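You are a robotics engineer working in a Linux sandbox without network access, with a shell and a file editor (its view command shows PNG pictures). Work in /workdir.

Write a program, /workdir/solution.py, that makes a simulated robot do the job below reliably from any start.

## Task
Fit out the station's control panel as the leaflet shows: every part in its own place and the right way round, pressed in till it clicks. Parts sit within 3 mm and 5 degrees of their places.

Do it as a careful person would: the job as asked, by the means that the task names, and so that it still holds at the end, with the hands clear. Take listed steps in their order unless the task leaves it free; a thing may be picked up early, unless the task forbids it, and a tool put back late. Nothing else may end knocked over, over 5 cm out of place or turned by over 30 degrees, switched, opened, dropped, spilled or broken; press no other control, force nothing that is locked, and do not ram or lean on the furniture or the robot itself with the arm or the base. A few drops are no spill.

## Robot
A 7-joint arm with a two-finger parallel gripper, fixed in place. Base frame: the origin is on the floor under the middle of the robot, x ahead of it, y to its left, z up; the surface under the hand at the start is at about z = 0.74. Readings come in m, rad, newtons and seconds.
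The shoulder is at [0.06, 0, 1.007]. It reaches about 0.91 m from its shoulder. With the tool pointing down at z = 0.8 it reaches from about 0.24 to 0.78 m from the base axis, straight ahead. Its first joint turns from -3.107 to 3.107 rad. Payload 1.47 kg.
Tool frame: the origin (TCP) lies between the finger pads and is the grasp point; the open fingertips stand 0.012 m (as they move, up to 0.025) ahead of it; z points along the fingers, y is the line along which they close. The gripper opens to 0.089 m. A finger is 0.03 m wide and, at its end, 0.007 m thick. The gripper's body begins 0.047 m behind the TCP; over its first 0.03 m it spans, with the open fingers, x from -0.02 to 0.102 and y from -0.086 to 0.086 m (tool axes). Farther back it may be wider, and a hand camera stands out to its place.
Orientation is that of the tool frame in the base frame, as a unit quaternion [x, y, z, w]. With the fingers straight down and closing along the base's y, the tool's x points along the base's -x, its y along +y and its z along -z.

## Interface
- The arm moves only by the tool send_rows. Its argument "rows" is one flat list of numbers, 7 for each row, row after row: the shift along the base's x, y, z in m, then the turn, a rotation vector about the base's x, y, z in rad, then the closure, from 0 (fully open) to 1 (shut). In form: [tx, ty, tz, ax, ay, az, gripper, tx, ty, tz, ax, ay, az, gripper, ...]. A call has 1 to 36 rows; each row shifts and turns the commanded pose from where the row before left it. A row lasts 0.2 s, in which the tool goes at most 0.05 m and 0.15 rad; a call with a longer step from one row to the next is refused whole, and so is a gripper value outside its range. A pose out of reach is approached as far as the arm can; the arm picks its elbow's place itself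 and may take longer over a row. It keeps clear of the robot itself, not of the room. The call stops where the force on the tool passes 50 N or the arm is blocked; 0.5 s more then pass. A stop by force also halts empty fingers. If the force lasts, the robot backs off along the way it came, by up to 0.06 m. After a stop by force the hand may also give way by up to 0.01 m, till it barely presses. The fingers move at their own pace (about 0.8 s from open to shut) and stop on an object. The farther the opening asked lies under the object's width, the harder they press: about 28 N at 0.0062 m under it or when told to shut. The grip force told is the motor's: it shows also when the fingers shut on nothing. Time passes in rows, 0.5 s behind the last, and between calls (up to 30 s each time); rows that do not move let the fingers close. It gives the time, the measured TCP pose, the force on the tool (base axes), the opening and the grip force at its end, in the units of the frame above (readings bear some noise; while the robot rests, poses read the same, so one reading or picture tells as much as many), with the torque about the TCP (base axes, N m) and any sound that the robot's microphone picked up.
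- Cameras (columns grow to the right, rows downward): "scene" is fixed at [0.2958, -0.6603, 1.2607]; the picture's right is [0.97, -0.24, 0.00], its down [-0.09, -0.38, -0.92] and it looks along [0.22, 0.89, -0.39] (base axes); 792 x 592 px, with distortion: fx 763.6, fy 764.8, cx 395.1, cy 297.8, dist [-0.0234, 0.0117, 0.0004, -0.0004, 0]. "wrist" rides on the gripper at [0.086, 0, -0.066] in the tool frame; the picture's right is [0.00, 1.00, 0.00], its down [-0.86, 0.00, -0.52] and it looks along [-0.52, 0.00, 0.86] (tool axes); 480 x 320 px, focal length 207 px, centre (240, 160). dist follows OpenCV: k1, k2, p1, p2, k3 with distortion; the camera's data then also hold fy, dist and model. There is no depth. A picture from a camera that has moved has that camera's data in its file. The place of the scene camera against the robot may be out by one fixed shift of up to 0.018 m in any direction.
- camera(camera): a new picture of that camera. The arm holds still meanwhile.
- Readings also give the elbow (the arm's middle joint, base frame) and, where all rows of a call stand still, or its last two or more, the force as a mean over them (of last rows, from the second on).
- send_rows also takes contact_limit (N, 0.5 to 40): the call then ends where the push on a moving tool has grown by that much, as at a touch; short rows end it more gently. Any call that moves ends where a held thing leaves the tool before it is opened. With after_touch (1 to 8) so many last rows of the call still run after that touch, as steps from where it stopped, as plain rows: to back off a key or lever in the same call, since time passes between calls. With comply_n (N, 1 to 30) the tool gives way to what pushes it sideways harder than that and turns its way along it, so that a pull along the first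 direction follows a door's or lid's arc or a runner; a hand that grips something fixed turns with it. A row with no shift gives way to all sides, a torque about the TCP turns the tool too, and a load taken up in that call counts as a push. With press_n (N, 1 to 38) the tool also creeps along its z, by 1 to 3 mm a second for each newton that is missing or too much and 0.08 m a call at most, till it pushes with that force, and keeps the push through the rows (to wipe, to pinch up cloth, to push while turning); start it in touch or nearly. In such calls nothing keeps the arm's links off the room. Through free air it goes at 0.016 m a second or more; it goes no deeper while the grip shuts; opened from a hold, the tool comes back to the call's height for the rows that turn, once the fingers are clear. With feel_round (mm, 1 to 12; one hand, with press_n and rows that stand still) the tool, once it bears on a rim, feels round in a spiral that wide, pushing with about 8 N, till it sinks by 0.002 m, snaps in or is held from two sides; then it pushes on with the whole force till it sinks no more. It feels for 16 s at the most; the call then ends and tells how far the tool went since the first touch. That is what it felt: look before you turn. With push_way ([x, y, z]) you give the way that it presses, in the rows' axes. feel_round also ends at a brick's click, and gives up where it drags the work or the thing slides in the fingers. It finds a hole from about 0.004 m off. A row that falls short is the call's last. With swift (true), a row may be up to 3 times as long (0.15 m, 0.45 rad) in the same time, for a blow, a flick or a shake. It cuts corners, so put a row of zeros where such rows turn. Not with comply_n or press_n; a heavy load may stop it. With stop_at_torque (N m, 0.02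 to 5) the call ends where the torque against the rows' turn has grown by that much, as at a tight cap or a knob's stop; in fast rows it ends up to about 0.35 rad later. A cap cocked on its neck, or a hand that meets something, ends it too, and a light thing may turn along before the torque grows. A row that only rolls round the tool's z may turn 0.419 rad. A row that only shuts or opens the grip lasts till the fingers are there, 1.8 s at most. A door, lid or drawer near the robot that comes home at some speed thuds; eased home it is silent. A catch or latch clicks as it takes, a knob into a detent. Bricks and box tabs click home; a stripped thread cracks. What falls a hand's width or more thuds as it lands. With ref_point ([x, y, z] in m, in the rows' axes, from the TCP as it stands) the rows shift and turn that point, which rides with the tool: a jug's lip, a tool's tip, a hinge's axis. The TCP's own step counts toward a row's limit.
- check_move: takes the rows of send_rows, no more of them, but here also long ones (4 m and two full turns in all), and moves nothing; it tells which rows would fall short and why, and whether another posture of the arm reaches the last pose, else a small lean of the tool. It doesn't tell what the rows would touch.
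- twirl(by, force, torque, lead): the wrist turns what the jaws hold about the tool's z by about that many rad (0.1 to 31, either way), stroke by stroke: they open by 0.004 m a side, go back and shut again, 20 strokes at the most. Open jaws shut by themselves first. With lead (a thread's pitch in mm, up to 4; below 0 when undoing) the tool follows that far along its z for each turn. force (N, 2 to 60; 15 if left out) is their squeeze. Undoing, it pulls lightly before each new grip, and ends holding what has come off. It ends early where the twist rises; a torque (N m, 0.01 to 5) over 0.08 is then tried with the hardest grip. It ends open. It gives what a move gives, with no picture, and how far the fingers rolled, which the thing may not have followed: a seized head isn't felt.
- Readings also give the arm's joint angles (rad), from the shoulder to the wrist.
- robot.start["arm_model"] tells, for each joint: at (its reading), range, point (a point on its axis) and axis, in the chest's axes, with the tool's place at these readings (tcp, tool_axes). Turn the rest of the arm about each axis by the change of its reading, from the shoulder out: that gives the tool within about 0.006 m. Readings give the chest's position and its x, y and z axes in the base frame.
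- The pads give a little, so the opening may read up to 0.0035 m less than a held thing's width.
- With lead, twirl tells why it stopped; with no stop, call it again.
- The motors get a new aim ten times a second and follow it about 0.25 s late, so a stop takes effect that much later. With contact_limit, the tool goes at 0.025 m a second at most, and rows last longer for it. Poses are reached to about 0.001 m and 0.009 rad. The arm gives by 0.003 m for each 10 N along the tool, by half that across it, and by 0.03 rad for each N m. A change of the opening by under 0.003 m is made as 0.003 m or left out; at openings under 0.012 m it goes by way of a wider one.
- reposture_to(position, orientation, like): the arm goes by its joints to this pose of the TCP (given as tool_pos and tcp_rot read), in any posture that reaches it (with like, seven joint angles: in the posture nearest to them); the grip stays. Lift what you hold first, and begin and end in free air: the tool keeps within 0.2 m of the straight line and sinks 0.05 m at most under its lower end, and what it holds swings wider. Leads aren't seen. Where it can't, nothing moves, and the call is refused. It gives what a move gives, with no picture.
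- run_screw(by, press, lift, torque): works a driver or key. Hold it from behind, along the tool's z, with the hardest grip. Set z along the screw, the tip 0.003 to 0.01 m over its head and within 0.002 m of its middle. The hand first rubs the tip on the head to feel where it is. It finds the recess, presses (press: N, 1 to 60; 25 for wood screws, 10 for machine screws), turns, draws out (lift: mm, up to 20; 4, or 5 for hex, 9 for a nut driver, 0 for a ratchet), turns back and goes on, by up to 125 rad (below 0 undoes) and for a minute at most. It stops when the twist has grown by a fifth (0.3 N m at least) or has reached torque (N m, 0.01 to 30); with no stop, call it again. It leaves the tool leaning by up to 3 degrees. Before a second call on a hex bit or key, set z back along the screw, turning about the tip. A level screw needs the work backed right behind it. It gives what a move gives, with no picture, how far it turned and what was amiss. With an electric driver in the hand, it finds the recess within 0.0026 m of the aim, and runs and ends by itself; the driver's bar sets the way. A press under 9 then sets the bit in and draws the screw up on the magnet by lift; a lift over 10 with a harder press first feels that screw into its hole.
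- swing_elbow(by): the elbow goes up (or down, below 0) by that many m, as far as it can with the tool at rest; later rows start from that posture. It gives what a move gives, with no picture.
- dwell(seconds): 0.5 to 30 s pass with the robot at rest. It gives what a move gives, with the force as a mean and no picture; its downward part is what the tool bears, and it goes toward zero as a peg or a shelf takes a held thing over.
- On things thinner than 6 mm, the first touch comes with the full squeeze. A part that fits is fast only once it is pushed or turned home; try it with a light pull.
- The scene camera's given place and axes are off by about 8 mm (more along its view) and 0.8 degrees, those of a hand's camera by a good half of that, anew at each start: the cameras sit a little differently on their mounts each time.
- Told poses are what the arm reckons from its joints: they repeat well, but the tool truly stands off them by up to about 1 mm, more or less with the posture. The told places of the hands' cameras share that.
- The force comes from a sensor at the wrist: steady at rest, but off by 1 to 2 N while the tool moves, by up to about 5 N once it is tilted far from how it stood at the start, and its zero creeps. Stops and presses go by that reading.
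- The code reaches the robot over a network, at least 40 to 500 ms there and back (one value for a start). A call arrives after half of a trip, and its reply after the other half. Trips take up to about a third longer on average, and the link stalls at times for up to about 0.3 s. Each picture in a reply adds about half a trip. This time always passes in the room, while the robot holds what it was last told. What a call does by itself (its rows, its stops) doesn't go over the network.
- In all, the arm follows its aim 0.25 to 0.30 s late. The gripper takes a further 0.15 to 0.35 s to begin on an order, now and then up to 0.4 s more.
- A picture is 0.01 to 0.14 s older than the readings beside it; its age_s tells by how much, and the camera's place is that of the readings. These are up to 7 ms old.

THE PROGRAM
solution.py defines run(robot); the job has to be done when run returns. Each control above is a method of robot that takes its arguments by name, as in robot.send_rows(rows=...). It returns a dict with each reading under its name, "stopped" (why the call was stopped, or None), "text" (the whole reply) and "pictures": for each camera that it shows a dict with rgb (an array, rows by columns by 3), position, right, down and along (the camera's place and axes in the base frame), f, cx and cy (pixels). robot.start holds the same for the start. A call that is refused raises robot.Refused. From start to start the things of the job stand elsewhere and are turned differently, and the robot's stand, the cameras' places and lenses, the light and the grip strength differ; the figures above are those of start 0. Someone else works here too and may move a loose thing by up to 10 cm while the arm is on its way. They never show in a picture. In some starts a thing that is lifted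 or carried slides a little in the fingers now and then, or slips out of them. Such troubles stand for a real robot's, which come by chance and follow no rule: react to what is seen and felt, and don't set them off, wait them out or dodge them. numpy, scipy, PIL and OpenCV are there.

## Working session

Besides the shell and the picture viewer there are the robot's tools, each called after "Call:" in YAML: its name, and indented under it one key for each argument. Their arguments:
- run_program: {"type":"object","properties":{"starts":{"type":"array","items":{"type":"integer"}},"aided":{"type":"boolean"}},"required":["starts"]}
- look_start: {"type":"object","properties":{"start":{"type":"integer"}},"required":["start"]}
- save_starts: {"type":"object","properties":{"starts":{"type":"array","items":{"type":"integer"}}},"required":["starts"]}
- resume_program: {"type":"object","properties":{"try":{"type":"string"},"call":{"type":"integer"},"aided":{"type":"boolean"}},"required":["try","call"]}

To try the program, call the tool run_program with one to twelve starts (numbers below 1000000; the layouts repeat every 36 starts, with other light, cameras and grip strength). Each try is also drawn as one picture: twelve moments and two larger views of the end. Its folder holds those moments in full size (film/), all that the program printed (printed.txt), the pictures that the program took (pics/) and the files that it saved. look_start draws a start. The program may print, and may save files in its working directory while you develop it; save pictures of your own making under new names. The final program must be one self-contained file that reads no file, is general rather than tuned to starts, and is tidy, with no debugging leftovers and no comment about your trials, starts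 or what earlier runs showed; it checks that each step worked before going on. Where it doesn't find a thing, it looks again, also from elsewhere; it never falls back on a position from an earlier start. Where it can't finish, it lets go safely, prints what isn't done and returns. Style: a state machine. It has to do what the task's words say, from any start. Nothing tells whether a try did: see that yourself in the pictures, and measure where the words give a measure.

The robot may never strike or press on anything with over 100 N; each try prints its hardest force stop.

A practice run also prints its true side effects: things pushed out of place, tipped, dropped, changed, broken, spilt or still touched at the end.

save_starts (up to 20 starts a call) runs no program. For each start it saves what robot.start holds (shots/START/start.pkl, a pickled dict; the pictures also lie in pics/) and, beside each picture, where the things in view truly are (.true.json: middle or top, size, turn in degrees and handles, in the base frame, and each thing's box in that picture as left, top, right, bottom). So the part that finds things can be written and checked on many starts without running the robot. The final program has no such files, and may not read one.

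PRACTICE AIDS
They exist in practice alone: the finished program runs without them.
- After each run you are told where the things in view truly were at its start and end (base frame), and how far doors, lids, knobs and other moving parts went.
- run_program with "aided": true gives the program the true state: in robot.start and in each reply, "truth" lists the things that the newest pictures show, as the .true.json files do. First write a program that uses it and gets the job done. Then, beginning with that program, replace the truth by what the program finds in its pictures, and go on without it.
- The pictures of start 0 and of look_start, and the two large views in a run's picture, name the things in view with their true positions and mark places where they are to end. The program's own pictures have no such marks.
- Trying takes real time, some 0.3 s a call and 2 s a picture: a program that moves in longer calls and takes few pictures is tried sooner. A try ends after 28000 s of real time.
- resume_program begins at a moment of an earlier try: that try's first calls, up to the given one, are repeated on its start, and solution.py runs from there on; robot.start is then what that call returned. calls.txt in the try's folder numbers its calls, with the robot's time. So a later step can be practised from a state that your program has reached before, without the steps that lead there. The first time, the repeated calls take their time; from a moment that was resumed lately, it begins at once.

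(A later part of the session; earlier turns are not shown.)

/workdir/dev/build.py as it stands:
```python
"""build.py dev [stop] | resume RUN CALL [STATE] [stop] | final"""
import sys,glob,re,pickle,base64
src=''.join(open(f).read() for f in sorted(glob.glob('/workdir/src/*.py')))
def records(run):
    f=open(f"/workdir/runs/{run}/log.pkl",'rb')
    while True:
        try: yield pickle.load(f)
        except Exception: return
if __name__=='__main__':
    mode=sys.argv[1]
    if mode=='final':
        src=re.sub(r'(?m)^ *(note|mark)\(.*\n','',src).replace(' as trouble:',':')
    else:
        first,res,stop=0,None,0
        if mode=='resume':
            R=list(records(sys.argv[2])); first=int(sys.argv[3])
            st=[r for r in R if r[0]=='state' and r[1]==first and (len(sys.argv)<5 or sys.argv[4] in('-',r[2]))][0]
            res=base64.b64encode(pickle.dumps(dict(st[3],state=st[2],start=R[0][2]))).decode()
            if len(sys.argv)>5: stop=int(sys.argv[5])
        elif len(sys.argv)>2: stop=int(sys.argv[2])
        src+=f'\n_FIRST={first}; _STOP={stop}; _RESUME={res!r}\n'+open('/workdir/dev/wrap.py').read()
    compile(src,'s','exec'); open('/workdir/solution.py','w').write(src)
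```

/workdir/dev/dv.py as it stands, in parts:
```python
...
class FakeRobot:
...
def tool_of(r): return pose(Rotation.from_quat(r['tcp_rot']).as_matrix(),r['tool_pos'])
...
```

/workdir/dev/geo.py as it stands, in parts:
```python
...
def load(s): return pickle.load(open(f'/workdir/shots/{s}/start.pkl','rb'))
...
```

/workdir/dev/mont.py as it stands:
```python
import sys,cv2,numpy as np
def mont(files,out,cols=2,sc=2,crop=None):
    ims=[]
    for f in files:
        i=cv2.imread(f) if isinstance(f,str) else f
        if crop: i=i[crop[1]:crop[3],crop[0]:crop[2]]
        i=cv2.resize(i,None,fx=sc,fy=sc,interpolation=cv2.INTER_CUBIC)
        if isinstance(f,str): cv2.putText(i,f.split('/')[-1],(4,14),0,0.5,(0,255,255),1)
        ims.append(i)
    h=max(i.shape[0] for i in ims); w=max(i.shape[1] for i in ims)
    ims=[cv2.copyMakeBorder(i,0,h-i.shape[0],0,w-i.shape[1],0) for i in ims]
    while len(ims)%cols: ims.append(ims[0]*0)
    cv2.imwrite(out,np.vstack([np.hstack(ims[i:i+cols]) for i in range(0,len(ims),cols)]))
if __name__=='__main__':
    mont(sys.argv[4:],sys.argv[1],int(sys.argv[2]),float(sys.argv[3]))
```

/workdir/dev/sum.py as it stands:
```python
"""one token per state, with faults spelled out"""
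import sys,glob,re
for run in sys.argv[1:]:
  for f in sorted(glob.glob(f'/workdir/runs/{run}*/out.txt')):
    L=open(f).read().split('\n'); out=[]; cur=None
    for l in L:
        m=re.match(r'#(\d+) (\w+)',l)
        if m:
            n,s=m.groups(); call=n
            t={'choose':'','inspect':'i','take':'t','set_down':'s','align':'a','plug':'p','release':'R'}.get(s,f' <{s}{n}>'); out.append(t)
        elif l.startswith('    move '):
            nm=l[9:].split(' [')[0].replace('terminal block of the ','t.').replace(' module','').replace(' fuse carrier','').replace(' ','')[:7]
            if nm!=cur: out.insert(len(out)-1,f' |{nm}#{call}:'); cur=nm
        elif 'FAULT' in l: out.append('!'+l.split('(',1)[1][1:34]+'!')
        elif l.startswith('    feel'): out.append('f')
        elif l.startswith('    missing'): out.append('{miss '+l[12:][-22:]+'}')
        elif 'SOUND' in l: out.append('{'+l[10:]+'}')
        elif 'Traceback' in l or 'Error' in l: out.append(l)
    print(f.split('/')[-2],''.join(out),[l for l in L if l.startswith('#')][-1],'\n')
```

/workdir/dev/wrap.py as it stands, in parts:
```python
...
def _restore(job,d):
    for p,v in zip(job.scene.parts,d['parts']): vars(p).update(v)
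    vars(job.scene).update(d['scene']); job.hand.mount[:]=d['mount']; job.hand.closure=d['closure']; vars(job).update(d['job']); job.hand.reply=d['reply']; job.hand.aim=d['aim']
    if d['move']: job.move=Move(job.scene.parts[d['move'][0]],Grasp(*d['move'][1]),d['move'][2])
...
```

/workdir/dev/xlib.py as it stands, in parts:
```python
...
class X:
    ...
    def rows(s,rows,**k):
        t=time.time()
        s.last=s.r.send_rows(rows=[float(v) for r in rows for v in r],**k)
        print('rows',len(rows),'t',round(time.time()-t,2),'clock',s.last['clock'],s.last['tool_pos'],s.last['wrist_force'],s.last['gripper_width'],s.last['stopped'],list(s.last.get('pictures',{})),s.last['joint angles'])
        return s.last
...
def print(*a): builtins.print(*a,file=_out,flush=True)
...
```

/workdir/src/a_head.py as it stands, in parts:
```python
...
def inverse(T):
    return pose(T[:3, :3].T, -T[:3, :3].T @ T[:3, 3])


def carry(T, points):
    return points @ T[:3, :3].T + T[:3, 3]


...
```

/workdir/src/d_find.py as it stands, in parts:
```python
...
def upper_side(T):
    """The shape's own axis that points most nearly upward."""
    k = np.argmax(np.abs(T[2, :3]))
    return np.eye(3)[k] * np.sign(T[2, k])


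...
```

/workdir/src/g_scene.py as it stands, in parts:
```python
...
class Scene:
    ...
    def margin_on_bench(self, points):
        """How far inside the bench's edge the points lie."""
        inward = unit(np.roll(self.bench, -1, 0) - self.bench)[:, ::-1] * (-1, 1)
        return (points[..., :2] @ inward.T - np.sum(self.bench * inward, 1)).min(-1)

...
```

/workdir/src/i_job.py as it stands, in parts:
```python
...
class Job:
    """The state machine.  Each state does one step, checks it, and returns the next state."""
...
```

```bash
cd /workdir && python dev/sum.py 016
```

```text
016_start40  <find_panel0> <survey4> <calibrate18> |power#28:itsitapR |process#55:itsitapR |input#83:itsitsitapR |output#121:its!stopped in row 19: the arm was bl! <recover127> <put_away129>sitapR |analogu#152:itsitapR |end#179:itsitapR |t.power#206:it!the fingers did not close on the ! <recover211> <search213>{miss the power module -3.00}iitsitapR |t.input#248:itsitapR |t.outpu#275:itsitapR |t.analo#302:itsitapR |memoryc#329:itapR |relay1#344:itsitsitapR |relay2#383:itsitsitapR |relay3#422:itsitapR |relay4#450:itsitsitapR |purple#489:itsitsitapR |yellow#527:itsitapR |white#554:itsitapR <finish581> #581 finish t=1313 real=738 

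016_start41  <find_panel0> <survey4> <calibrate18> |power#28:itsitsitapR |process#66:it!stopped in row 5: the held thing ! <recover72> <search74>itsitapR |input#107:itsits!stopped in row 16: the arm was bl! <recover124> <put_away126>s!stopped in row 5: the arm was blo! <recover127> <put_away129>sitapR |output#151:itsita <put_away170>sitapR |analogu#192:itsitsitapR |end#230:itsitapR |t.power#257:itsitsitapR |t.input#295:itsitapR |t.outpu#322:itsitap{pop}R |t.analo#349:itsits{thud}!stopped in row 17: the held thing! <recover366> <search368>iitsitsitapR |memoryc#414:itapR |relay1#429:itsitapR |relay2#457:itsitsitapR |relay3#496:itsitapR |relay4#524:itsitsitapR |purple#563:itsitsitapR |yellow#601:itsitapR |white#628:itsi <search641>iiitsi <search664>i <search672>itsitapR <finish705> #705 finish t=1544 real=867 

016_start43  <find_panel0> <survey4> <calibrate18> |power#28:itsitsitapR |process#66:itsitapR |input#93:itsitapR |output#120:itsitapR |analogu#147:itsitapR |end#174:itsitsitapR |t.power#212:itsitapR |t.input#239:itsitapR |t.outpu#266:itsitapR |t.analo#293:itsitsitapR |memoryc#331:itapR |relay1#346:itsitsitapR |relay2#385:itsitsitapR |relay3#424:itsitapR |relay4#452:i{miss hite fuse carrier 0.55} <search454>i{miss hite fuse carrier 0.44} <search462>i{miss hite fuse carrier 0.60} <search470>i{miss hite fuse carrier 0.40} <search478>i{miss hite fuse carrier 0.57} <search486>i{miss hite fuse carrier 0.41} <search494>i{miss hite fuse carrier 0.58} <search502>i{miss hite fuse carrier 0.78} <search510>i{miss hite fuse carrier 0.64} <search518>i{miss hite fuse carrier 0.60} <search526>i{miss hite fuse carrier 0.69} <search534>i{miss hite fuse carrier 0.72} <search542>i{miss hite fuse carrier 0.78} <search550>i{miss hite fuse carrier 0.67} <search558>itsitapR |purple#592:itsitsitapR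 |yellow#630:itsitapR |white#657:i <search659>itsitapR <finish692> #692 finish t=1601 real=903 

016_start44  <find_panel0> <survey4> <calibrate18> |power#28:its{thud}!stopped in row 13: the held thing! <recover34> <search36>itsitapR |process#69:itsiits{thud}!stopped in row 6: the held thing ! <recover88>{thud} <search90>iiii <search104>i <search112>i <search120>i <search128>i <search136>i <search144>i <search152>ii <search162>i <search170>i <search178>i <search186>i <search194>ii <search204>i <search212>i <search220>i <search228>iii <search240>i |input#248:itsitapR |output#276:itsitapR |analogu#303:itsitapR |end#330:itsiitapR |t.power#359:itsitsitapR |t.input#397:itsitapR |t.outpu#424:itsitap <try_pull450>ap <try_pull460> <put_away462>sitapR |t.analo#484:it!the fingers did not close on the ! <recover489> <search491>{miss  analogue module -3.00}itsitapR |relay1#524:itsitapR |relay2#552:itsitsitapR |relay3#591:itsitapR |relay4#619:itsitapR |purple#647:itsitsitapR |yellow#685:itsitsitapR |white#723:itsitsitapR <finish761> #761 finish t=1857 real=1000 

016_start46  <find_panel0> <survey4> <calibrate18> |power#28:itsitsitapR |process#66:iitsitapR |input#95:itsitapR |output#122:itsita{thud}!stopped in row 12: the held thing! <recover139> <search141>its!stopped in row 31: the held thing! <recover153> <search155>itapR |analogu#177:itsitsitapR |end#215:itsitsitapR |t.power#253:itsitapR |t.input#280:itsitsitapR |t.outpu#318:itsitsitapR |t.analo#356:itsitapR |memoryc#383:itapR |relay1#398:itsitapR |relay2#426:itsitsi <search450>it!the fingers did not close on the ! <recover461> <search463>{miss relay 2 -3.00}itsitapR |relay3#497:itsitapR |relay4#523:itsitapR |purple#551:itsitapR |yellow#578:itsitsitapR |white#616:itsitapR <finish643> #643 finish t=1542 real=844 

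016_start47  <find_panel0> <survey4> <calibrate18> |power#28:itsitapR |process#55:iiiiiitsitsitapR |input#103:itsitsitapR |output#141:itsitapR |analogu#168:itsitapR |end#195:it!the fingers did not close on the ! <recover200> <search202>{miss end module -3.00}itsitapR |t.power#235:itsitsitapR |t.input#273:itsitsitapR |t.outpu#311:itsitapR |t.analo#338:itsitapR |memoryc#365:itapR |relay1#380:itsitapR |relay2#408:itsitsitapR |relay3#447:itsitapR |relay4#475:i{miss hite fuse carrier 0.66} <search477>itsitsitapR |purple#522:itsitsitapR |yellow#560:itsitsitapR |white#598:itsitapR <finish625> #625 finish t=1528 real=856 

016_start49  <find_panel0> <survey4> <calibrate18> |power#28:itsitapR |process#55:i <search57>itsitapR |input#90:itsitapR |output#117:itsitsitapR |analogu#155:itsitsitapR |end#193:itsitapR |t.power#220:itsitsitapR |t.input#258:itsitsitapR |t.outpu#296:itsitapR |t.analo#323:itsitapR |memoryc#350:itapR |relay1#365:itsitapR |relay2#393:itsitapR |relay3#421:itsitsitapR |relay4#460:itsi{miss hite fuse carrier 0.32} <search473>itsitapR |purple#507:itsitapR |yellow#534:itsitsitapR |white#572:itsitsitapR <finish610> #610 finish t=1446 real=784 

016_start50  <find_panel0> <survey4> <calibrate18> |power#28:its!the part did not reach the bench'! <recover36> <put_away38>sits{thud}!stopped in row 7: the held thing ! <recover50> <search52>itsitapR |process#86:iitsitapR |input#116:itsitsitapR |output#154:itsitsitapR |analogu#192:itsitapR |end#219:itsitapR |t.power#246:its{thud}!stopped in row 21: the held thing! <recover252> <search254>iitsitapR |t.input#289:itsitsita!stopped in row 4: the held thing ! <recover317> <search319>itsiitapR |t.outpu#354:itsitapR |t.analo#381:itsitapR |memoryc#408:itapR |relay1#423:its!stopped in row 5: the held thing ! <recover429> <search431>itsiits!stopped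 in row 22: the held thing! <recover456> <search458>itsitsitapR |relay2#503:itsitapR |relay3#531:itsitapR |relay4#559:itsitapR |purple#587:itsitsitapR |yellow#625:itsitsitapR |white#663:itsitapR <finish690> #690 finish t=1721 real=912 
```

```bash
cd /workdir && cat dev/seg.sh; bash dev/seg.sh 016_start44 69 112 | cut -c1-170
```

```text
#!/bin/bash
# seg.sh RUN FROM TO
awk -v a=$2 -v b=$3 '/^#/{n=substr($1,2)+0} n>=a&&n<b' /workdir/runs/$1/out.txt | grep -v ' choose t=' | sed -E 's/ real=[0-9]+//; s/^ +/ /; s/([0-9]\.[0-9][0-9])[0-9]/\1/g' | cut -c1-220
#69 inspect t=170
 move processor module [-1 -0 -0] [-1 -0 -0] 2.50
 travel 3 [0.00 0.00] [0.66 1.34 0.82 0.79 0.07 0.84 -1.38]
 ways [0.89 0.6 0.59 0.93]
 refit processor module [0 0.00] [-1 -0 -0] 2.66 0.89
#71 take t=180
 down [0.60 -0.26 0.84] 0.00284
 width 0.063 0.065 28.10
#74 set_down t=189
 travel 3 [0 0.00] [0.27 0.94 1.09 1.96 0.12 0.57 -1.63]
 grip 0.99 [-0.15 0.10 -0.95] -1.15 [0.92 0.92 0.92] 
 placed [0.18 -0.14 -0.85] True [-1.5 1.1 2.2]
#80 inspect t=202
 move processor module [-1 -0 -0] [0 0 1] 2.60
 travel 3 [0.00 0.00] [1.28 1.19 0.36 0.61 -0.11 1.85 0.45]
 ways [0.4 0.56 0.56 0.68]
 ways [0.11 0.16 0.16 0.16]
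 ways [0.23 0.11 0.13 0.24]
 ways [0.18 0.13 0.17 0.28]
 refit processor module [0.00 3.14] [1 0 0] 2.01 0.68
#82 inspect t=208
 move processor module [1 0 0] [0 0 1] 2.60
 travel 1 [0.00 0.00] [1.29 1.2 0.36 0.58 -0.12 1.87 0.44]
 ways [0.12 0.12 0.09 0.12]
 ways [0.14 0.17 0.1 0.11]
 refit processor module [0 0.00] [1 0 0] 2.03 0.69
#84 take t=211
 down [0.47 -0.09 0.64] 0.00281
 width 0.049 0.0506 27.80
#87 set_down t=220
 SOUND thud
 travel 3 [0.1 1.58] [1.36 1.04 0.27 0.67 -0.18 1.92 0.68]
 FAULT Fault('stopped in row 6: the held thing left the tool; the commanded pose is now the measured one')
#88 recover t=222
 SOUND thud
#90 search t=224
 travel 1 [0.00 0.00] [1.01 0.05 0.45 2.2 -0.04 0.55 0.03]
 travel 1 [0.00 0.00] [0.74 0.17 0.5 2.07 0.55 0.78 -1.51]
 travel 1 [0.00 0.00] [1.37 0.16 0.36 2.05 -0.7 0.85 1.6]
 locate processor module [0.00 0.54 0.76] [1 0 0] 2.48 0.072
#96 inspect t=236
 move processor module [1 0 0] [0 0 1] 2.60
 travel 1 [0.00 0.00] [1.55 0.98 0.56 1.04 -0.68 1.73 -0.38]
 ways [0.03 0.04 0.04 0.05]
 ways [0.05 0.06 0.06 0.04]
 ways [0.08 0.09 0.1 0.08]
 ways [0.05 0.03 0.03 0.09]
 refit processor module [0.07 2.92] [1 0 0] 2.30 0.0709
#98 inspect t=243
 move processor module [1 0 0] [0 0 1] 2.60
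 travel 3 [0 0.00] [0.56 0.67 1.04 2.42 -0.15 -0.2 -0.77]
 ways [0.16 0.21 0.2 0.17]
 ways [0.19 0.31 0.31 0.19]
 refit processor module [0.05 3.01] [1 0 0] 2.58 0.16
#100 inspect t=249
 move processor module [1 0 0] [0 0 1] 2.60
 travel 3 [0.00 0.00] [1.66 1.08 0.5 0.82 -0.62 1.82 -0.33]
 ways [0.11 0.16 0.15 0.11]
 ways [0.09 0.11 0.11 0.09]
 ways [0.05 0.06 0.05 0.08]
 ways [0.08 0.07 0.15 0.05]
 refit processor module [0.06 3.13] [1 0 0] 2.13 0.16
#102 inspect t=255
 move processor module [1 0 0] [0 0 1] 2.60
 travel 1 [0 0.00] [1.08 0.4 0.66 2.2 0.77 0.2 1.7]
 ways [0.09 0.11 0.11 0.16]
 ways [0.14 0.26 0.26 0.15]
 ways [0.12 0.22 0.12 0.21]
 refit processor module [0.08 3.09] [1 0 0] 1.44 0.26
#104 search t=263
 travel 1 [0 0.00] [0.96 0.06 0.79 2.2 -0.08 0.55 0.06]
 travel 1 [0.00 0.00] [0.63 0.23 0.93 2.09 0.4 0.73 -1.41]
 travel 1 [0 0.00] [1.44 0.18 0.59 2.06 -0.75 0.87 1.64]
 locate processor module [-0.01 0.55 0.76] [1 0 0] 2.58 0.079
#110 inspect t=277
 move processor module [1 0 0] [0 0 1] 2.60
 travel 1 [0 0.00] [1.57 1.01 0.64 1.03 -0.79 1.74 -0.44]
 ways [0.04 0.06 0.07 0.04]
 ways [0.07 0.05 0.05 0.07]
 ways [0.06 0.07 0.07 0.06]
 ways [0.04 0.04 0.03 0.05]
 ways [0.06 0.05 0.08 0.04]
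 refit processor module [0.07 3.05] [1 0 0] 1.59 0.0628
```

View /workdir/runs/016_start44/film.png

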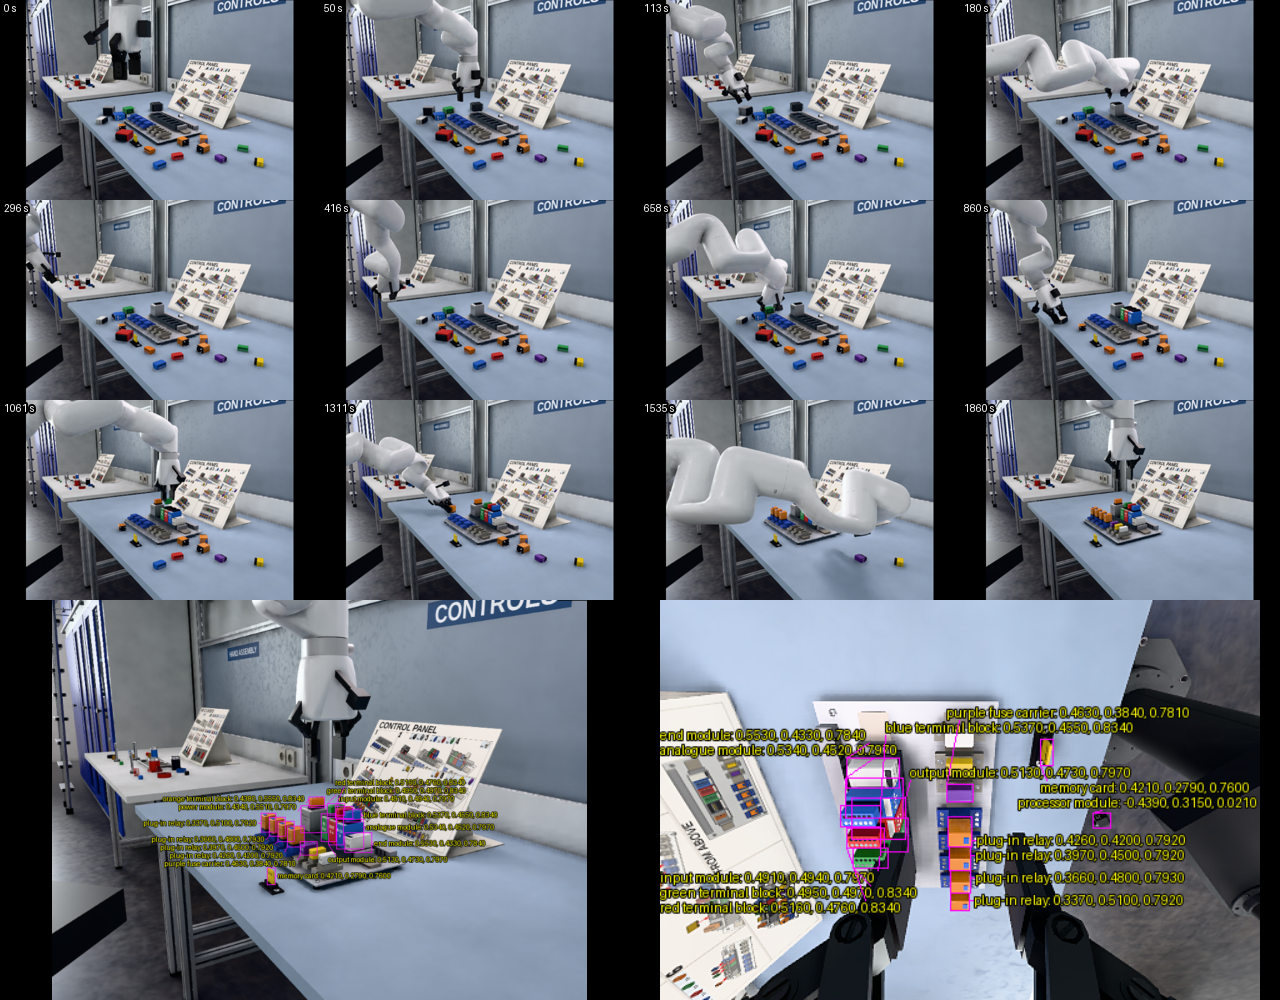

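```bash
cd /workdir && cat src/f_room.py && cat > dev/slips.py <<'E'
from dv import *
for run in sys.argv[1:]:
  for d in sorted(glob.glob(f'/workdir/runs/{run}*/log.pkl')):
    name=d.split('/')[-2]; R=list(records(name)); prev=None; st=None; carries=0
    for r in R:
        if r[0]=='state':
            st=r
            if r[2]=='take': carries+=1; t0=None
        if r[0]!='call': continue
        if 'held thing' in str(r[4].get('stopped')):
            job=Job(FakeRobot(R[0][2])); _restore(job,st[3]); rows=np.array(r[3]['rows']).reshape(-1,7); k=int(r[4]['stopped'].split('row ')[1].split(':')[0])
            P=tool_of(r[4]); p=P[:3,3]
            nxt=[q for q in R if q[0]=='state' and q[1]>r[1] and q[2]=='choose'][0]; j2=Job(FakeRobot(R[0][2])); _restore(j2,nxt[3]); i=st[3]['move'][0]; part=j2.scene.parts[i]
            land=None if part.pose is None else (part.middle-p)[:2]
            print(name,r[1],st[2],part.name[:12],'row',k,len(rows),'v',np.round(np.linalg.norm(rows[max(k-3,0):k,:3],axis=1)/0.2,2),'w',np.round(np.linalg.norm(rows[k-1,3:6])/0.2,2),'h',round(p[2]-0.74,3),'margin',round(float(job.scene.margin_on_bench(p)),3),'land',land if land is None else land.round(3),None if land is None else upper_side(part.pose), 'pan',carry(inverse(job.scene.panel),p)[:2].round(2))
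    print(name,'carries',carries)
E
cd dev && python slips.py 016 011 | cut -c1-200
```

```text
# ---------------------------------------------------------------- room to move
# A solid is an oriented box, held as five rows: its three axes, its centre and its half sizes.

AMPLE = 0.02
LYING_HEIGHT = 0.04


def solids(lo, hi):
    lo, hi = np.atleast_2d(lo), np.atleast_2d(hi)
    return np.concatenate([np.tile(np.eye(3), (len(lo), 1, 1)), (lo + hi)[:, None] / 2, (hi - lo)[:, None] / 2], 1)


def placed(boxes, T):
    """The solids at one pose, or at each of several."""
    out = np.tile(boxes, T.shape[:-2] + (1, 1, 1))
    out[..., :4, :] = boxes[:, :4] @ np.swapaxes(T[..., None, :3, :3], -1, -2)
    out[..., 3, :] += T[..., None, :3, 3]
    return out


def extent(boxes):
    """Half sizes along the base's axes."""
    return np.sum(np.abs(boxes[..., :3, :]) * boxes[..., 4, :, None], -2)


def lowest(boxes):
    return (boxes[..., 3, 2] - extent(boxes)[..., 2]).min(-1)


def clearance(moving, fixed):
    """For each set of moving solids, the least gap to the fixed ones, counted up to AMPLE."""
    near, reach, span = True, extent(moving), extent(fixed)
    for k in range(3):
        near = near & (np.abs(moving[:, :, 3, k, None] - fixed[:, 3, k]) < reach[..., k, None] + span[:, k] + AMPLE)
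    which, i, j = np.nonzero(near)
    a, b = moving[which, i], fixed[j]
    crossed = unit(np.cross(a[:, :3, None], b[:, None, :3]).reshape(-1, 9, 3))
    lines = np.concatenate([a[:, :3], b[:, :3], crossed], 1).transpose(0, 2, 1)
    gaps = np.abs((a[:, 3:4] - b[:, 3:4]) @ lines) - sum(c[:, 4:] @ np.abs(c[:, :3] @ lines) for c in (a, b))
    out = np.full(len(moving), AMPLE)
    np.minimum.at(out, which, np.where(np.abs(lines).sum(1) > 0.5, gaps[:, 0], -1).max(1))
    return out


def hand_solids(*openings):
    """The hand with its fingers at each of the openings; the housing has a margin round it."""
    boxes = sum(map(finger_boxes, openings), grown(body_boxes(), 3))
    return solids(*(np.array([b[k] for b in boxes]) * MM for k in (0, 1)))


def with_arm(arm, postures, boxes):
    """The hand's solids at each posture, together with cubes round the wrist and forearm."""
    tools, points, _ = arm.forward(postures)
    cubes = placed(solids(*np.multiply.outer([-1, 1], np.outer([0.06, 0.055, 0.045, 0.045], np.ones(3)))), tools)
    elbow, wrist = points[:, 3], points[:, 4]
    cubes[:, :, 3] = np.stack([tools[:, :3, 3] - 0.24 * tools[:, :3, 2], wrist,
                               (2 * wrist + elbow) / 3, (wrist + 2 * elbow) / 3], 1)
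    return np.concatenate([placed(boxes, tools), cubes], 1)


def route(arm, start, goal, boxes, fixed):
    """Legs from one tool pose to another by the lowest way that keeps clear, or None."""
    ends = np.array([start, goal])
    first, last = arm.solve(ends)[0]
    for level, radius in ((0, 1), (0.13, 1), (0.17, 1), (0.21, 1), (0.27, 1), (0.27, 0.5), (0.36, 1), (0.36, 0.42)):
        raised = ends.copy()
        raised[:, 2, 3] = np.maximum(ends[:, 2, 3], BENCH_Z + level)
        out = raised[:, :2, 3] - arm.shoulder[:2]
        raised[:, :2, 3] -= unit(out) * np.maximum(np.linalg.norm(out, axis=1, keepdims=True) - radius, 0)
        corners = [first, *arm.solve(raised)[0], last]
        legs = [np.linspace(a, b, 2 + int(np.abs(b - a).max() / 0.04))
                for a, b in zip(corners, corners[1:]) if np.abs(b - a).max() > 1e-3] or [np.array([first, last])]
        swept = with_arm(arm, np.vstack(legs), boxes)
        gaps = np.minimum(clearance(swept, fixed), lowest(swept) - BENCH_Z - LYING_HEIGHT)
        from_ends = np.arange(len(gaps)) * 0.002
        needed = np.minimum(0.75 * AMPLE, np.minimum(gaps[0] + from_ends, gaps[-1] + from_ends[::-1]) - 2.5 * MM)
        if np.all(gaps >= needed):
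            legs = [list(arm.forward(leg[1:])[0]) for leg in legs]
            legs[-1][-1] = goal
            return [(leg, 0.047) for leg in legs]
    return None
016_start40 carries 41Traceback (most recent call last):
  File "/workdir/dev/slips.py", line 11, in <module>
    job=Job(FakeRobot(R[0][2])); _restore(job,st[3]); rows=np.array(r[3]['rows']).reshape(-1,7); k=int(r[4]['stopped'].split('row ')[1].split(':')[0])
                                 ^^^^^^^^
NameError: name '_restore' is not defined
```

```bash
cd /workdir && sed -i 's/^from dv import \*/from dv import *\nfrom dv import _restore/' dev/slips.py && python dev/slips.py 016 011 | cut -c1-200
```

```text
016_start40 carries 41
016_start41 72 take processor mo row 5 6 v [0.09 0.05 0.  ] w 0.0 h 0.096 margin 0.057 land [-0.002 -0.005] [1. 0. 0.] pan [-0.3  -0.19]
016_start41 366 set_down terminal blo row 17 26 v [0.01 0.01 0.01] w 0.69 h 0.125 margin 0.19 land [-0.105  0.059] [1. 0. 0.] pan [0.32 0.03]
016_start41 carries 49
016_start43 carries 41
016_start44 34 set_down power module row 13 14 v [0.01 0.16 0.  ] w 0.0 h 0.097 margin 0.174 land [ 0.012 -0.013] [1. 0. 0.] pan [-0.33 -0.13]
016_start44 88 set_down processor mo row 6 24 v [0.02 0.04 0.04] w 0.69 h 0.151 margin 0.142 land [-0.142 -0.013] [1. 0. 0.] pan [-0.32 -0.16]
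016_start44 carries 42
016_start46 139 align output modul row 12 20 v [0.23 0.23 0.23] w 0.31 h 0.174 margin 0.197 land [-0.008  0.144] [1. 0. 0.] pan [-0.15  0.12]
016_start46 153 set_down output modul row 31 31 v [0.17 0.   0.  ] w 0.0 h 0.097 margin 0.123 land [-0.024 -0.022] [0. 0. 1.] pan [-0.3   0.16]
016_start46 carries 46
016_start47 carries 44
016_start49 carries 43
016_start50 50 set_down power module row 7 24 v [0.04 0.08 0.07] w 0.68 h 0.176 margin 0.16 land [-0.145  0.127] [-1. -0. -0.] pan [-0.43 -0.09]
016_start50 252 set_down terminal blo row 21 23 v [0.1  0.21 0.1 ] w 0.01 h 0.105 margin 0.224 land [-0.068 -0.035] [1. 0. 0.] pan [-0.24 -0.02]
016_start50 317 align terminal blo row 4 13 v [0.18 0.09 0.09] w 0.11 h 0.169 margin 0.207 land [ 0.007 -0.003] [-0. -0. -1.] pan [ 0.21 -0.04]
016_start50 429 set_down relay 1 row 5 19 v [0.04 0.04 0.04] w 0.65 h 0.116 margin 0.246 land [0.104 0.032] [1. 0. 0.] pan [ 0.19 -0.  ]
016_start50 456 set_down relay 1 row 22 29 v [0.   0.01 0.01] w 0.68 h 0.126 margin 0.222 land [-0.003  0.071] [1. 0. 0.] pan [0.27 0.03]
016_start50 carries 49
011_start0 carries 47
011_start1 33 set_down power module row 23 23 v [0.09 0.17 0.09] w 0.0 h 0.101 margin 0.103 land [ 0.022 -0.001] [0. 0. 1.] pan [-0.47 -0.15]
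011_start1 84 take processor mo row 4 4 v [0.09 0.09 0.05] w 0.0 h 0.113 margin 0.216 land [-0.089  0.019] [-1. -0. -0.] pan [-0.24  0.06]
011_start1 691 align yellow fuse  row 6 8 v [0.23 0.23 0.21] w 0.25 h 0.132 margin 0.207 land [ 0.105 -0.058] [1. 0. 0.] pan [ 0.12 -0.04]
011_start1 carries 51
011_start2 234 set_down end module row 18 25 v [0.06 0.05 0.05] w 0.68 h 0.108 margin 0.246 land [0.041 0.001] [1. 0. 0.] pan [-0.23 -0.  ]
011_start2 carries 59
011_start3 carries 2
```

```bash
cd /workdir && python - <<'E'
s=open('dev/slips.py').read()
i=s.index("            print(name,r[1]"); j=s.index("    print(name,'carries'")
s=s[:i]+"""            c=job.move.grasp
            print(name[4:],r[1],part.name[:8],'v',np.round(rows[max(k-2,0),:3]/0.2,2),'w',np.round(rows[max(k-2,0),3:6]/0.2,2),'h',round(p[2]-0.74,2),'land',land if land is None else land.round(2),'z',P[:3,2].round(2),'y',P[:2,1].round(1),'open',round(r[4]['gripper_width']-c.width,4))
"""
open('dev/slips2.py','w').write(s)
E
python dev/slips2.py 016 011 | cut -c1-200
```

```text
start41 72 processo v [0.   0.   0.05] w [0. 0. 0.] h 0.1 land [-0.   -0.01] z [ 0.33  0.47 -0.82] y [-0.8  0.6] open -0.0089
start41 366 terminal v [ 0.01 -0.    0.  ] w [ 0.46 -0.36  0.36] h 0.13 land [-0.1   0.06] z [-0.48  0.62 -0.62] y [0.8 0. ] open -0.0088
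start44 34 power mo v [ 0.   -0.   -0.16] w [0. 0. 0.] h 0.1 land [ 0.01 -0.01] z [ 0. -0. -1.] y [0.3 1. ] open -0.0078
start44 88 processo v [ 0.01 -0.   -0.04] w [-0.12 -0.54 -0.28] h 0.15 land [-0.14 -0.01] z [-0.07 -0.45 -0.89] y [ 0.8 -0.6] open -0.0078
start46 139 output m v [-0.02 -0.23 -0.  ] w [ 0.   -0.   -0.31] h 0.17 land [-0.01  0.14] z [ 0.  0. -1.] y [-1.  -0.3] open -0.008
start46 153 output m v [0. 0. 0.] w [0. 0. 0.] h 0.1 land [-0.02 -0.02] z [-0.   -0.87 -0.5 ] y [-1.  0.] open -0.0077
start50 50 power mo v [ 0.01 -0.03 -0.07] w [-0.23  0.55 -0.12] h 0.18 land [-0.14  0.13] z [ 0.22 -0.25 -0.94] y [0.3 0.9] open -0.0097
start50 252 terminal v [-0.    0.   -0.21] w [ 0.  0. -0.] h 0.1 land [-0.07 -0.04] z [-0.3   0.17 -0.94] y [0.5 0.9] open -0.0079
start50 317 terminal v [-0.   -0.    0.09] w [-0. -0. -0.] h 0.17 land [ 0.01 -0.  ] z [ 0.   -0.01 -1.  ] y [-0.9 -0.5] open -0.0076
start50 429 relay 1 v [-0.02 -0.02 -0.02] w [-0.04 -0.17  0.63] h 0.12 land [0.1  0.03] z [-0.45  0.18 -0.87] y [-0.3 -0.9] open -0.0084
start50 456 relay 1 v [ 0. -0.  0.] w [ 0.13 -0.55  0.38] h 0.13 land [-0.    0.07] z [-0.02  0.81 -0.58] y [ 0.8 -0.3] open -0.01
start1 33 power mo v [ 0.   -0.   -0.17] w [-0.  0.  0.] h 0.1 land [ 0.02 -0.  ] z [ 0.82 -0.   -0.57] y [ 0. -1.] open -0.0093
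start1 84 processo v [0.   0.   0.09] w [0. 0. 0.] h 0.11 land [-0.09  0.02] z [ 0.  0. -1.] y [0.3 1. ] open -0.011
start1 691 yellow f v [-0.21  0.09 -0.  ] w [ 0.   -0.    0.28] h 0.13 land [ 0.11 -0.06] z [ 0. -0. -1.] y [-0.7 -0.7] open -0.0079
start2 234 end modu v [-0.01  0.05 -0.01] w [ 0.48 -0.17 -0.45] h 0.11 land [0.04 0.  ] z [ 0.76 -0.16 -0.63] y [ 0.3 -0.7] open -0.0079
```

```bash
cd /workdir && bash dev/seg.sh 016_start40 121 136; echo; bash dev/seg.sh 016_start41 118 136; echo; bash dev/seg.sh 016_start50 28 45; cat dev/t14.py
```

```text
#121 inspect t=289
 move output module [1 0 0] [0 0 1] 2.60
 travel 3 [0 0.00] [0.98 0.59 0.3 1.7 0.24 1.24 0.74]
 refit output module [0.00 0.00] [1 0 0] 2.74 0.75
#123 take t=294
 down [0.37 -0.36 -0.74] 0.00796
 width 0.05 0.0506 27.20
#126 set_down t=302
 travel 3 [0.06 0.15] [1.85 1.08 0.04 0.77 -0.81 1.9 2.04]
 FAULT Fault("stopped in row 19: the arm was blocked (arm near the robot's body); the commanded pose is now the measured one")
#127 recover t=306
#129 put_away t=309
#129 set_down t=309
 travel 3 [0.00 0.00] [0.9 1.47 1.18 0.82 -0.15 1.39 -1.71]
 grip 2.46 [-0.11 0.33 -0.77] 1.82 [0.7 0.7 0.44] SLID
 placed [-0.07 -0.50 -1.29] True [-0.3 0 0.5]

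#118 inspect t=270
 move input module [1 0 0] [0 0 1] 2.60
 travel 3 [0.00 0.00] [1.5 1.06 0.21 0.82 -0.14 1.79 0.09]
 refit input module [0 0.00] [1 0 0] 2.68 0.77
#120 take t=275
 down [0.18 -0.11 0.22] 0.00661
 width 0.051 0.0506 21.70
#123 set_down t=283
 travel 3 [0.08 1.01] [1.86 1.13 -0.05 0.59 -0.44 1.94 1.1]
 FAULT Fault("stopped in row 16: the arm was blocked (arm near the robot's body); the commanded pose is now the measured one")
#124 recover t=286
#126 put_away t=289
#126 set_down t=289
 travel 1 [0.08 0.75] [1.87 1.15 -0.05 0.58 -0.57 1.89 1.27]
 FAULT Fault("stopped in row 5: the arm was blocked (arm near the robot's body); the commanded pose is now the measured one")
#127 recover t=291
#129 put_away t=295
#129 set_down t=295
 travel 1 [0.00 0.00] [1.27 1.7 1.7 1.37 -2.51 2.51 2.19]
 grip 7.17 [-5.72 0.13 -1.58] 3.36 [0.51 0.36 0.33 0.85 0.85 0.85 0.81 0.62 0.83] SLID
 placed [-0.36 0.72 -1.38] False [-0.3 0.2 -0.4]
#135 inspect t=308
 move input module [0 0 1] plug 3.30
 travel 3 [0.00 0.00] [0.76 1.75 1.96 1.6 -1.76 1.97 -0.85]
 refit input module [0.00 0.00] [0 0 1] 2.64 0.84

#28 inspect t=52
 move power module [1 0 0] [1 0 0] 2.60
 travel 1 [0 0.00] [1.19 0.98 0.33 0.97 -0.36 1.57 -0.2]
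 refit power module [0.00 0.02] [1 0 0] 2.38 0.80
#30 take t=76
 down [0.50 0.14 -0.10] 0.00343
 width 0.05 0.0506 22.10
#33 set_down t=85
 travel 3 [0.00 0.00] [1.12 0.7 0.48 1.55 -0.71 1.15 -1]
 grip 49.72 [-1.64 0.07 -14.18] -36.27 [0.23 0.29 0.27 0.42 0.43 0.35 0.4 0.41 0.42] SLID
 placed [-0.03 0.42 20.74] True [-0.1 0.2 0.5]
 FAULT Fault('the part did not reach the bench')
#36 recover t=96
#38 put_away t=100
#38 set_down t=100
 travel 1 [0.00 0.00] [0.75 0.77 0.76 1.58 -0.27 0.96 -1.38]
 grip 11.91 [-5.73 0.33 -13.01] 26.69 [0.37 0.4 0.36 0.81 0.81 0.81 0.82 0.49 0.48] SLID
 placed [0.10 0.59 -0.62] False [-0.7 0 1.3]
#44 inspect t=116
 move power module [1 0 0] [0 0 1] 2.60
 travel 1 [0.00 0.00] [1.36 0.82 0.41 1.32 -0.8 1.37 -0.9]
 refit power module [0.00 0.00] [1 0 0] 2.66 0.81
from dv import *
run=sys.argv[1]; a,b=int(sys.argv[2]),int(sys.argv[3])
prev=None
for r in recs(run):
    if r[0]=='state' and a<=r[1]<b: print('  ',r[2])
    if r[0]!='call': continue
    T=pose(Rotation.from_quat(r[4]['tcp_rot']).as_matrix(),r[4]['tool_pos'])
    if prev is not None and a<=r[1]<b and r[2]=='send_rows':
        rows=np.array(r[3]['rows']).reshape(-1,7); d=rows[:,:3].sum(0)*1000; m=(T[:3,3]-prev[:3,3])*1000
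        print(r[1],len(rows),'cmd',d.round(2),'err',(m-d).round(2),'rot',(1000*(turn_of(T[:3,:3]@prev[:3,:3].T)-rows[:,3:6].sum(0))).round(0) if np.abs(rows[:,3:6].sum(0)).max()<0.1 else '',r[4]['wrist_force'],{k:v for k,v in r[3].items() if k!='rows'},(r[4]['stopped'] or '')[:30],r[4].get('heard') or '')
    prev=T
```

```bash
cd /workdir && cat dev/pic.py; grep -h "SLID" runs/016*/out.txt | cut -c1-140; grep -h " grip " runs/016*/out.txt | wc -l; python - <<'E'
import json,glob,numpy as np
for s in range(36):
    f=sorted(glob.glob(f'shots/{s}/pics/*scene*.true.json'))[0]; T=json.load(open(f)); T=T if isinstance(T,list) else T.get('things',T)
    P=np.array([t['centre'] for t in T if 'centre' in t]); h=np.degrees(np.arctan2(P[:,1],P[:,0]-0.06)); r=np.hypot(P[:,0]-0.06,P[:,1])
    print(s,int(h.min()),int(h.max()),round(r.min(),2),round(r.max(),2),end=' | ')
E
```

```text
from dv import *
ims=[]
for a in sys.argv[1:]:
    run,n=a.split(':'); job,v=at(run,int(n)); p=job.move.part
    T=v.tool@job.held if job.held is not None else p.pose
    im=draw(v,[] if T is None else [(p.shape,T)],2); cv2.putText(im,a,(4,16),0,0.6,(0,255,255),1); ims.append(im)
mont(ims,'v/a.png',2,1)
    grip 2.37 [-0.284 0.233 -0.94] 2.07 [0.74 0.74 0.55] SLID
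    grip 2.46 [-0.115 0.338 -0.775] 1.82 [0.7 0.7 0.44] SLID
    grip 7.93 [-0.104 -0.094 -4.603] -0.32 [0.41 0.64 0.54] SLID
    grip 7.17 [-5.729 0.131 -1.584] 3.36 [0.51 0.36 0.33 0.85 0.85 0.85 0.81 0.62 0.83] SLID
    grip 13.96 [2.397 0.007 -13.158] 10.22 [0.3 0.38 0.49 0.82 0.82 0.82 0.62 0.59 0.63] SLID
    grip 4.49 [-13.721 -0.116 -12.708] 26.94 [0.29 0.29 0.29 0.54 0.53 0.53 0.5 0.46 0.56] SLID
    grip 4.36 [0.192 -0.084 -2.906] -3.93 [0.45 0.81 0.18] SLID
    grip 6.86 [0.154 0.117 -5.306] -2.55 [0.43 0.83 0.84] SLID
    grip 9.26 [0.229 -0.667 -4.379] 0.72 [0.61 0.84 0.62] SLID
    grip 6.30 [0.178 -0.195 -3.643] 0.26 [0.46 0.63 0.41] SLID
    grip 2.23 [0.298 -0.021 0.301] 2.86 [0.74 0.27 0.36] SLID
    grip 8.27 [-7.717 -0.435 -14.888] -7.25 [0.21 0.28 0.23 0.83 0.7 0.56 0.76 0.55 0.6] SLID
    grip 9.34 [0.028 -0.147 -7.004] -2.00 [0.4 0.42 0.87] SLID
    grip 2.64 [0.82 0.082 -1.248] 0.17 [0.79 0.79 0.79] SLID
    grip 49.72 [-1.649 0.079 -14.189] -36.27 [0.23 0.29 0.27 0.42 0.43 0.35 0.4 0.41 0.42] SLID
    grip 11.91 [-5.738 0.334 -13.014] 26.69 [0.37 0.4 0.36 0.81 0.81 0.81 0.82 0.49 0.48] SLID
487
0 -3 81 0.35 0.72 | 1 9 83 0.37 0.81 | 2 10 82 0.39 0.83 | 3 -59 44 0.28 0.73 | 4 11 88 0.37 0.75 | 5 8 91 0.4 0.79 | 6 5 77 0.33 0.84 | 7 0 79 0.35 0.76 | 8 16 80 0.44 0.8 | 9 3 94 0.38 0.77 | 10 -65 32 0.29 0.72 | 11 0 82 0.35 0.79 | 12 10 92 0.41 0.81 | 13 -8 88 0.35 0.69 | 14 -9 76 0.38 0.75 | 15 -7 85 0.34 0.76 | 16 -47 43 0.29 0.67 | 17 -61 48 0.26 0.69 | 18 -55 53 0.29 0.7 | 19 -9 84 0.32 0.7 | 20 -4 77 0.35 0.76 | 21 0 90 0.32 0.73 | 22 -55 29 0.29 0.75 | 23 -61 48 0.32 0.68 | 24 -4 87 0.31 0.67 | 25 2 89 0.34 0.74 | 26 -3 87 0.46 0.85 | 27 -5 81 0.31 0.79 | 28 5 91 0.41 0.81 | 29 6 82 0.44 0.8 | 30 5 89 0.36 0.79 | 31 -53 48 0.29 0.68 | 32 3 77 0.4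 0.82 | 33 -52 60 0.29 0.67 | 34 0 86 0.4 0.74 | 35 -7 76 0.33 0.72 | 
```

```bash
cd /workdir && rm -f v/a.png && python dev/pic.py 016_start50:35 016_start50:40 016_start44:81 016_start43:453
```

```text
Traceback (most recent call last):
  File "/workdir/dev/pic.py", line 4, in <module>
    run,n=a.split(':'); job,v=at(run,int(n)); p=job.move.part
                              ~~^^^^^^^^^^^^
  File "/workdir/dev/dv.py", line 69, in at
    R=recs(run); job=Job(FakeRobot(R[0][2])); r=[r for r in R if r[0]==kind and r[1]==n][-1]; _restore(job,r[3])
                                                ~~~~~~~~~~~~~~~~~~~~~~~~~~~~~~~~~~~~~~~~^^^^
IndexError: list index out of range
```

View /workdir/v/a.png

```text
The path /workdir/v/a.png does not exist. Please provide a valid path.
```

```bash
cd /workdir && sed -i "s/r=\[r for r in R if r\[0\]==kind and r\[1\]==n\]\[-1\]/r=[r for r in R if r[0]==kind and r[1]<=n][-1]/" dev/dv.py && rm -f v/a.png && python dev/pic.py 016_start50:35 016_start50:41 016_start44:82 016_start43:454
```

```text
(no output)
```

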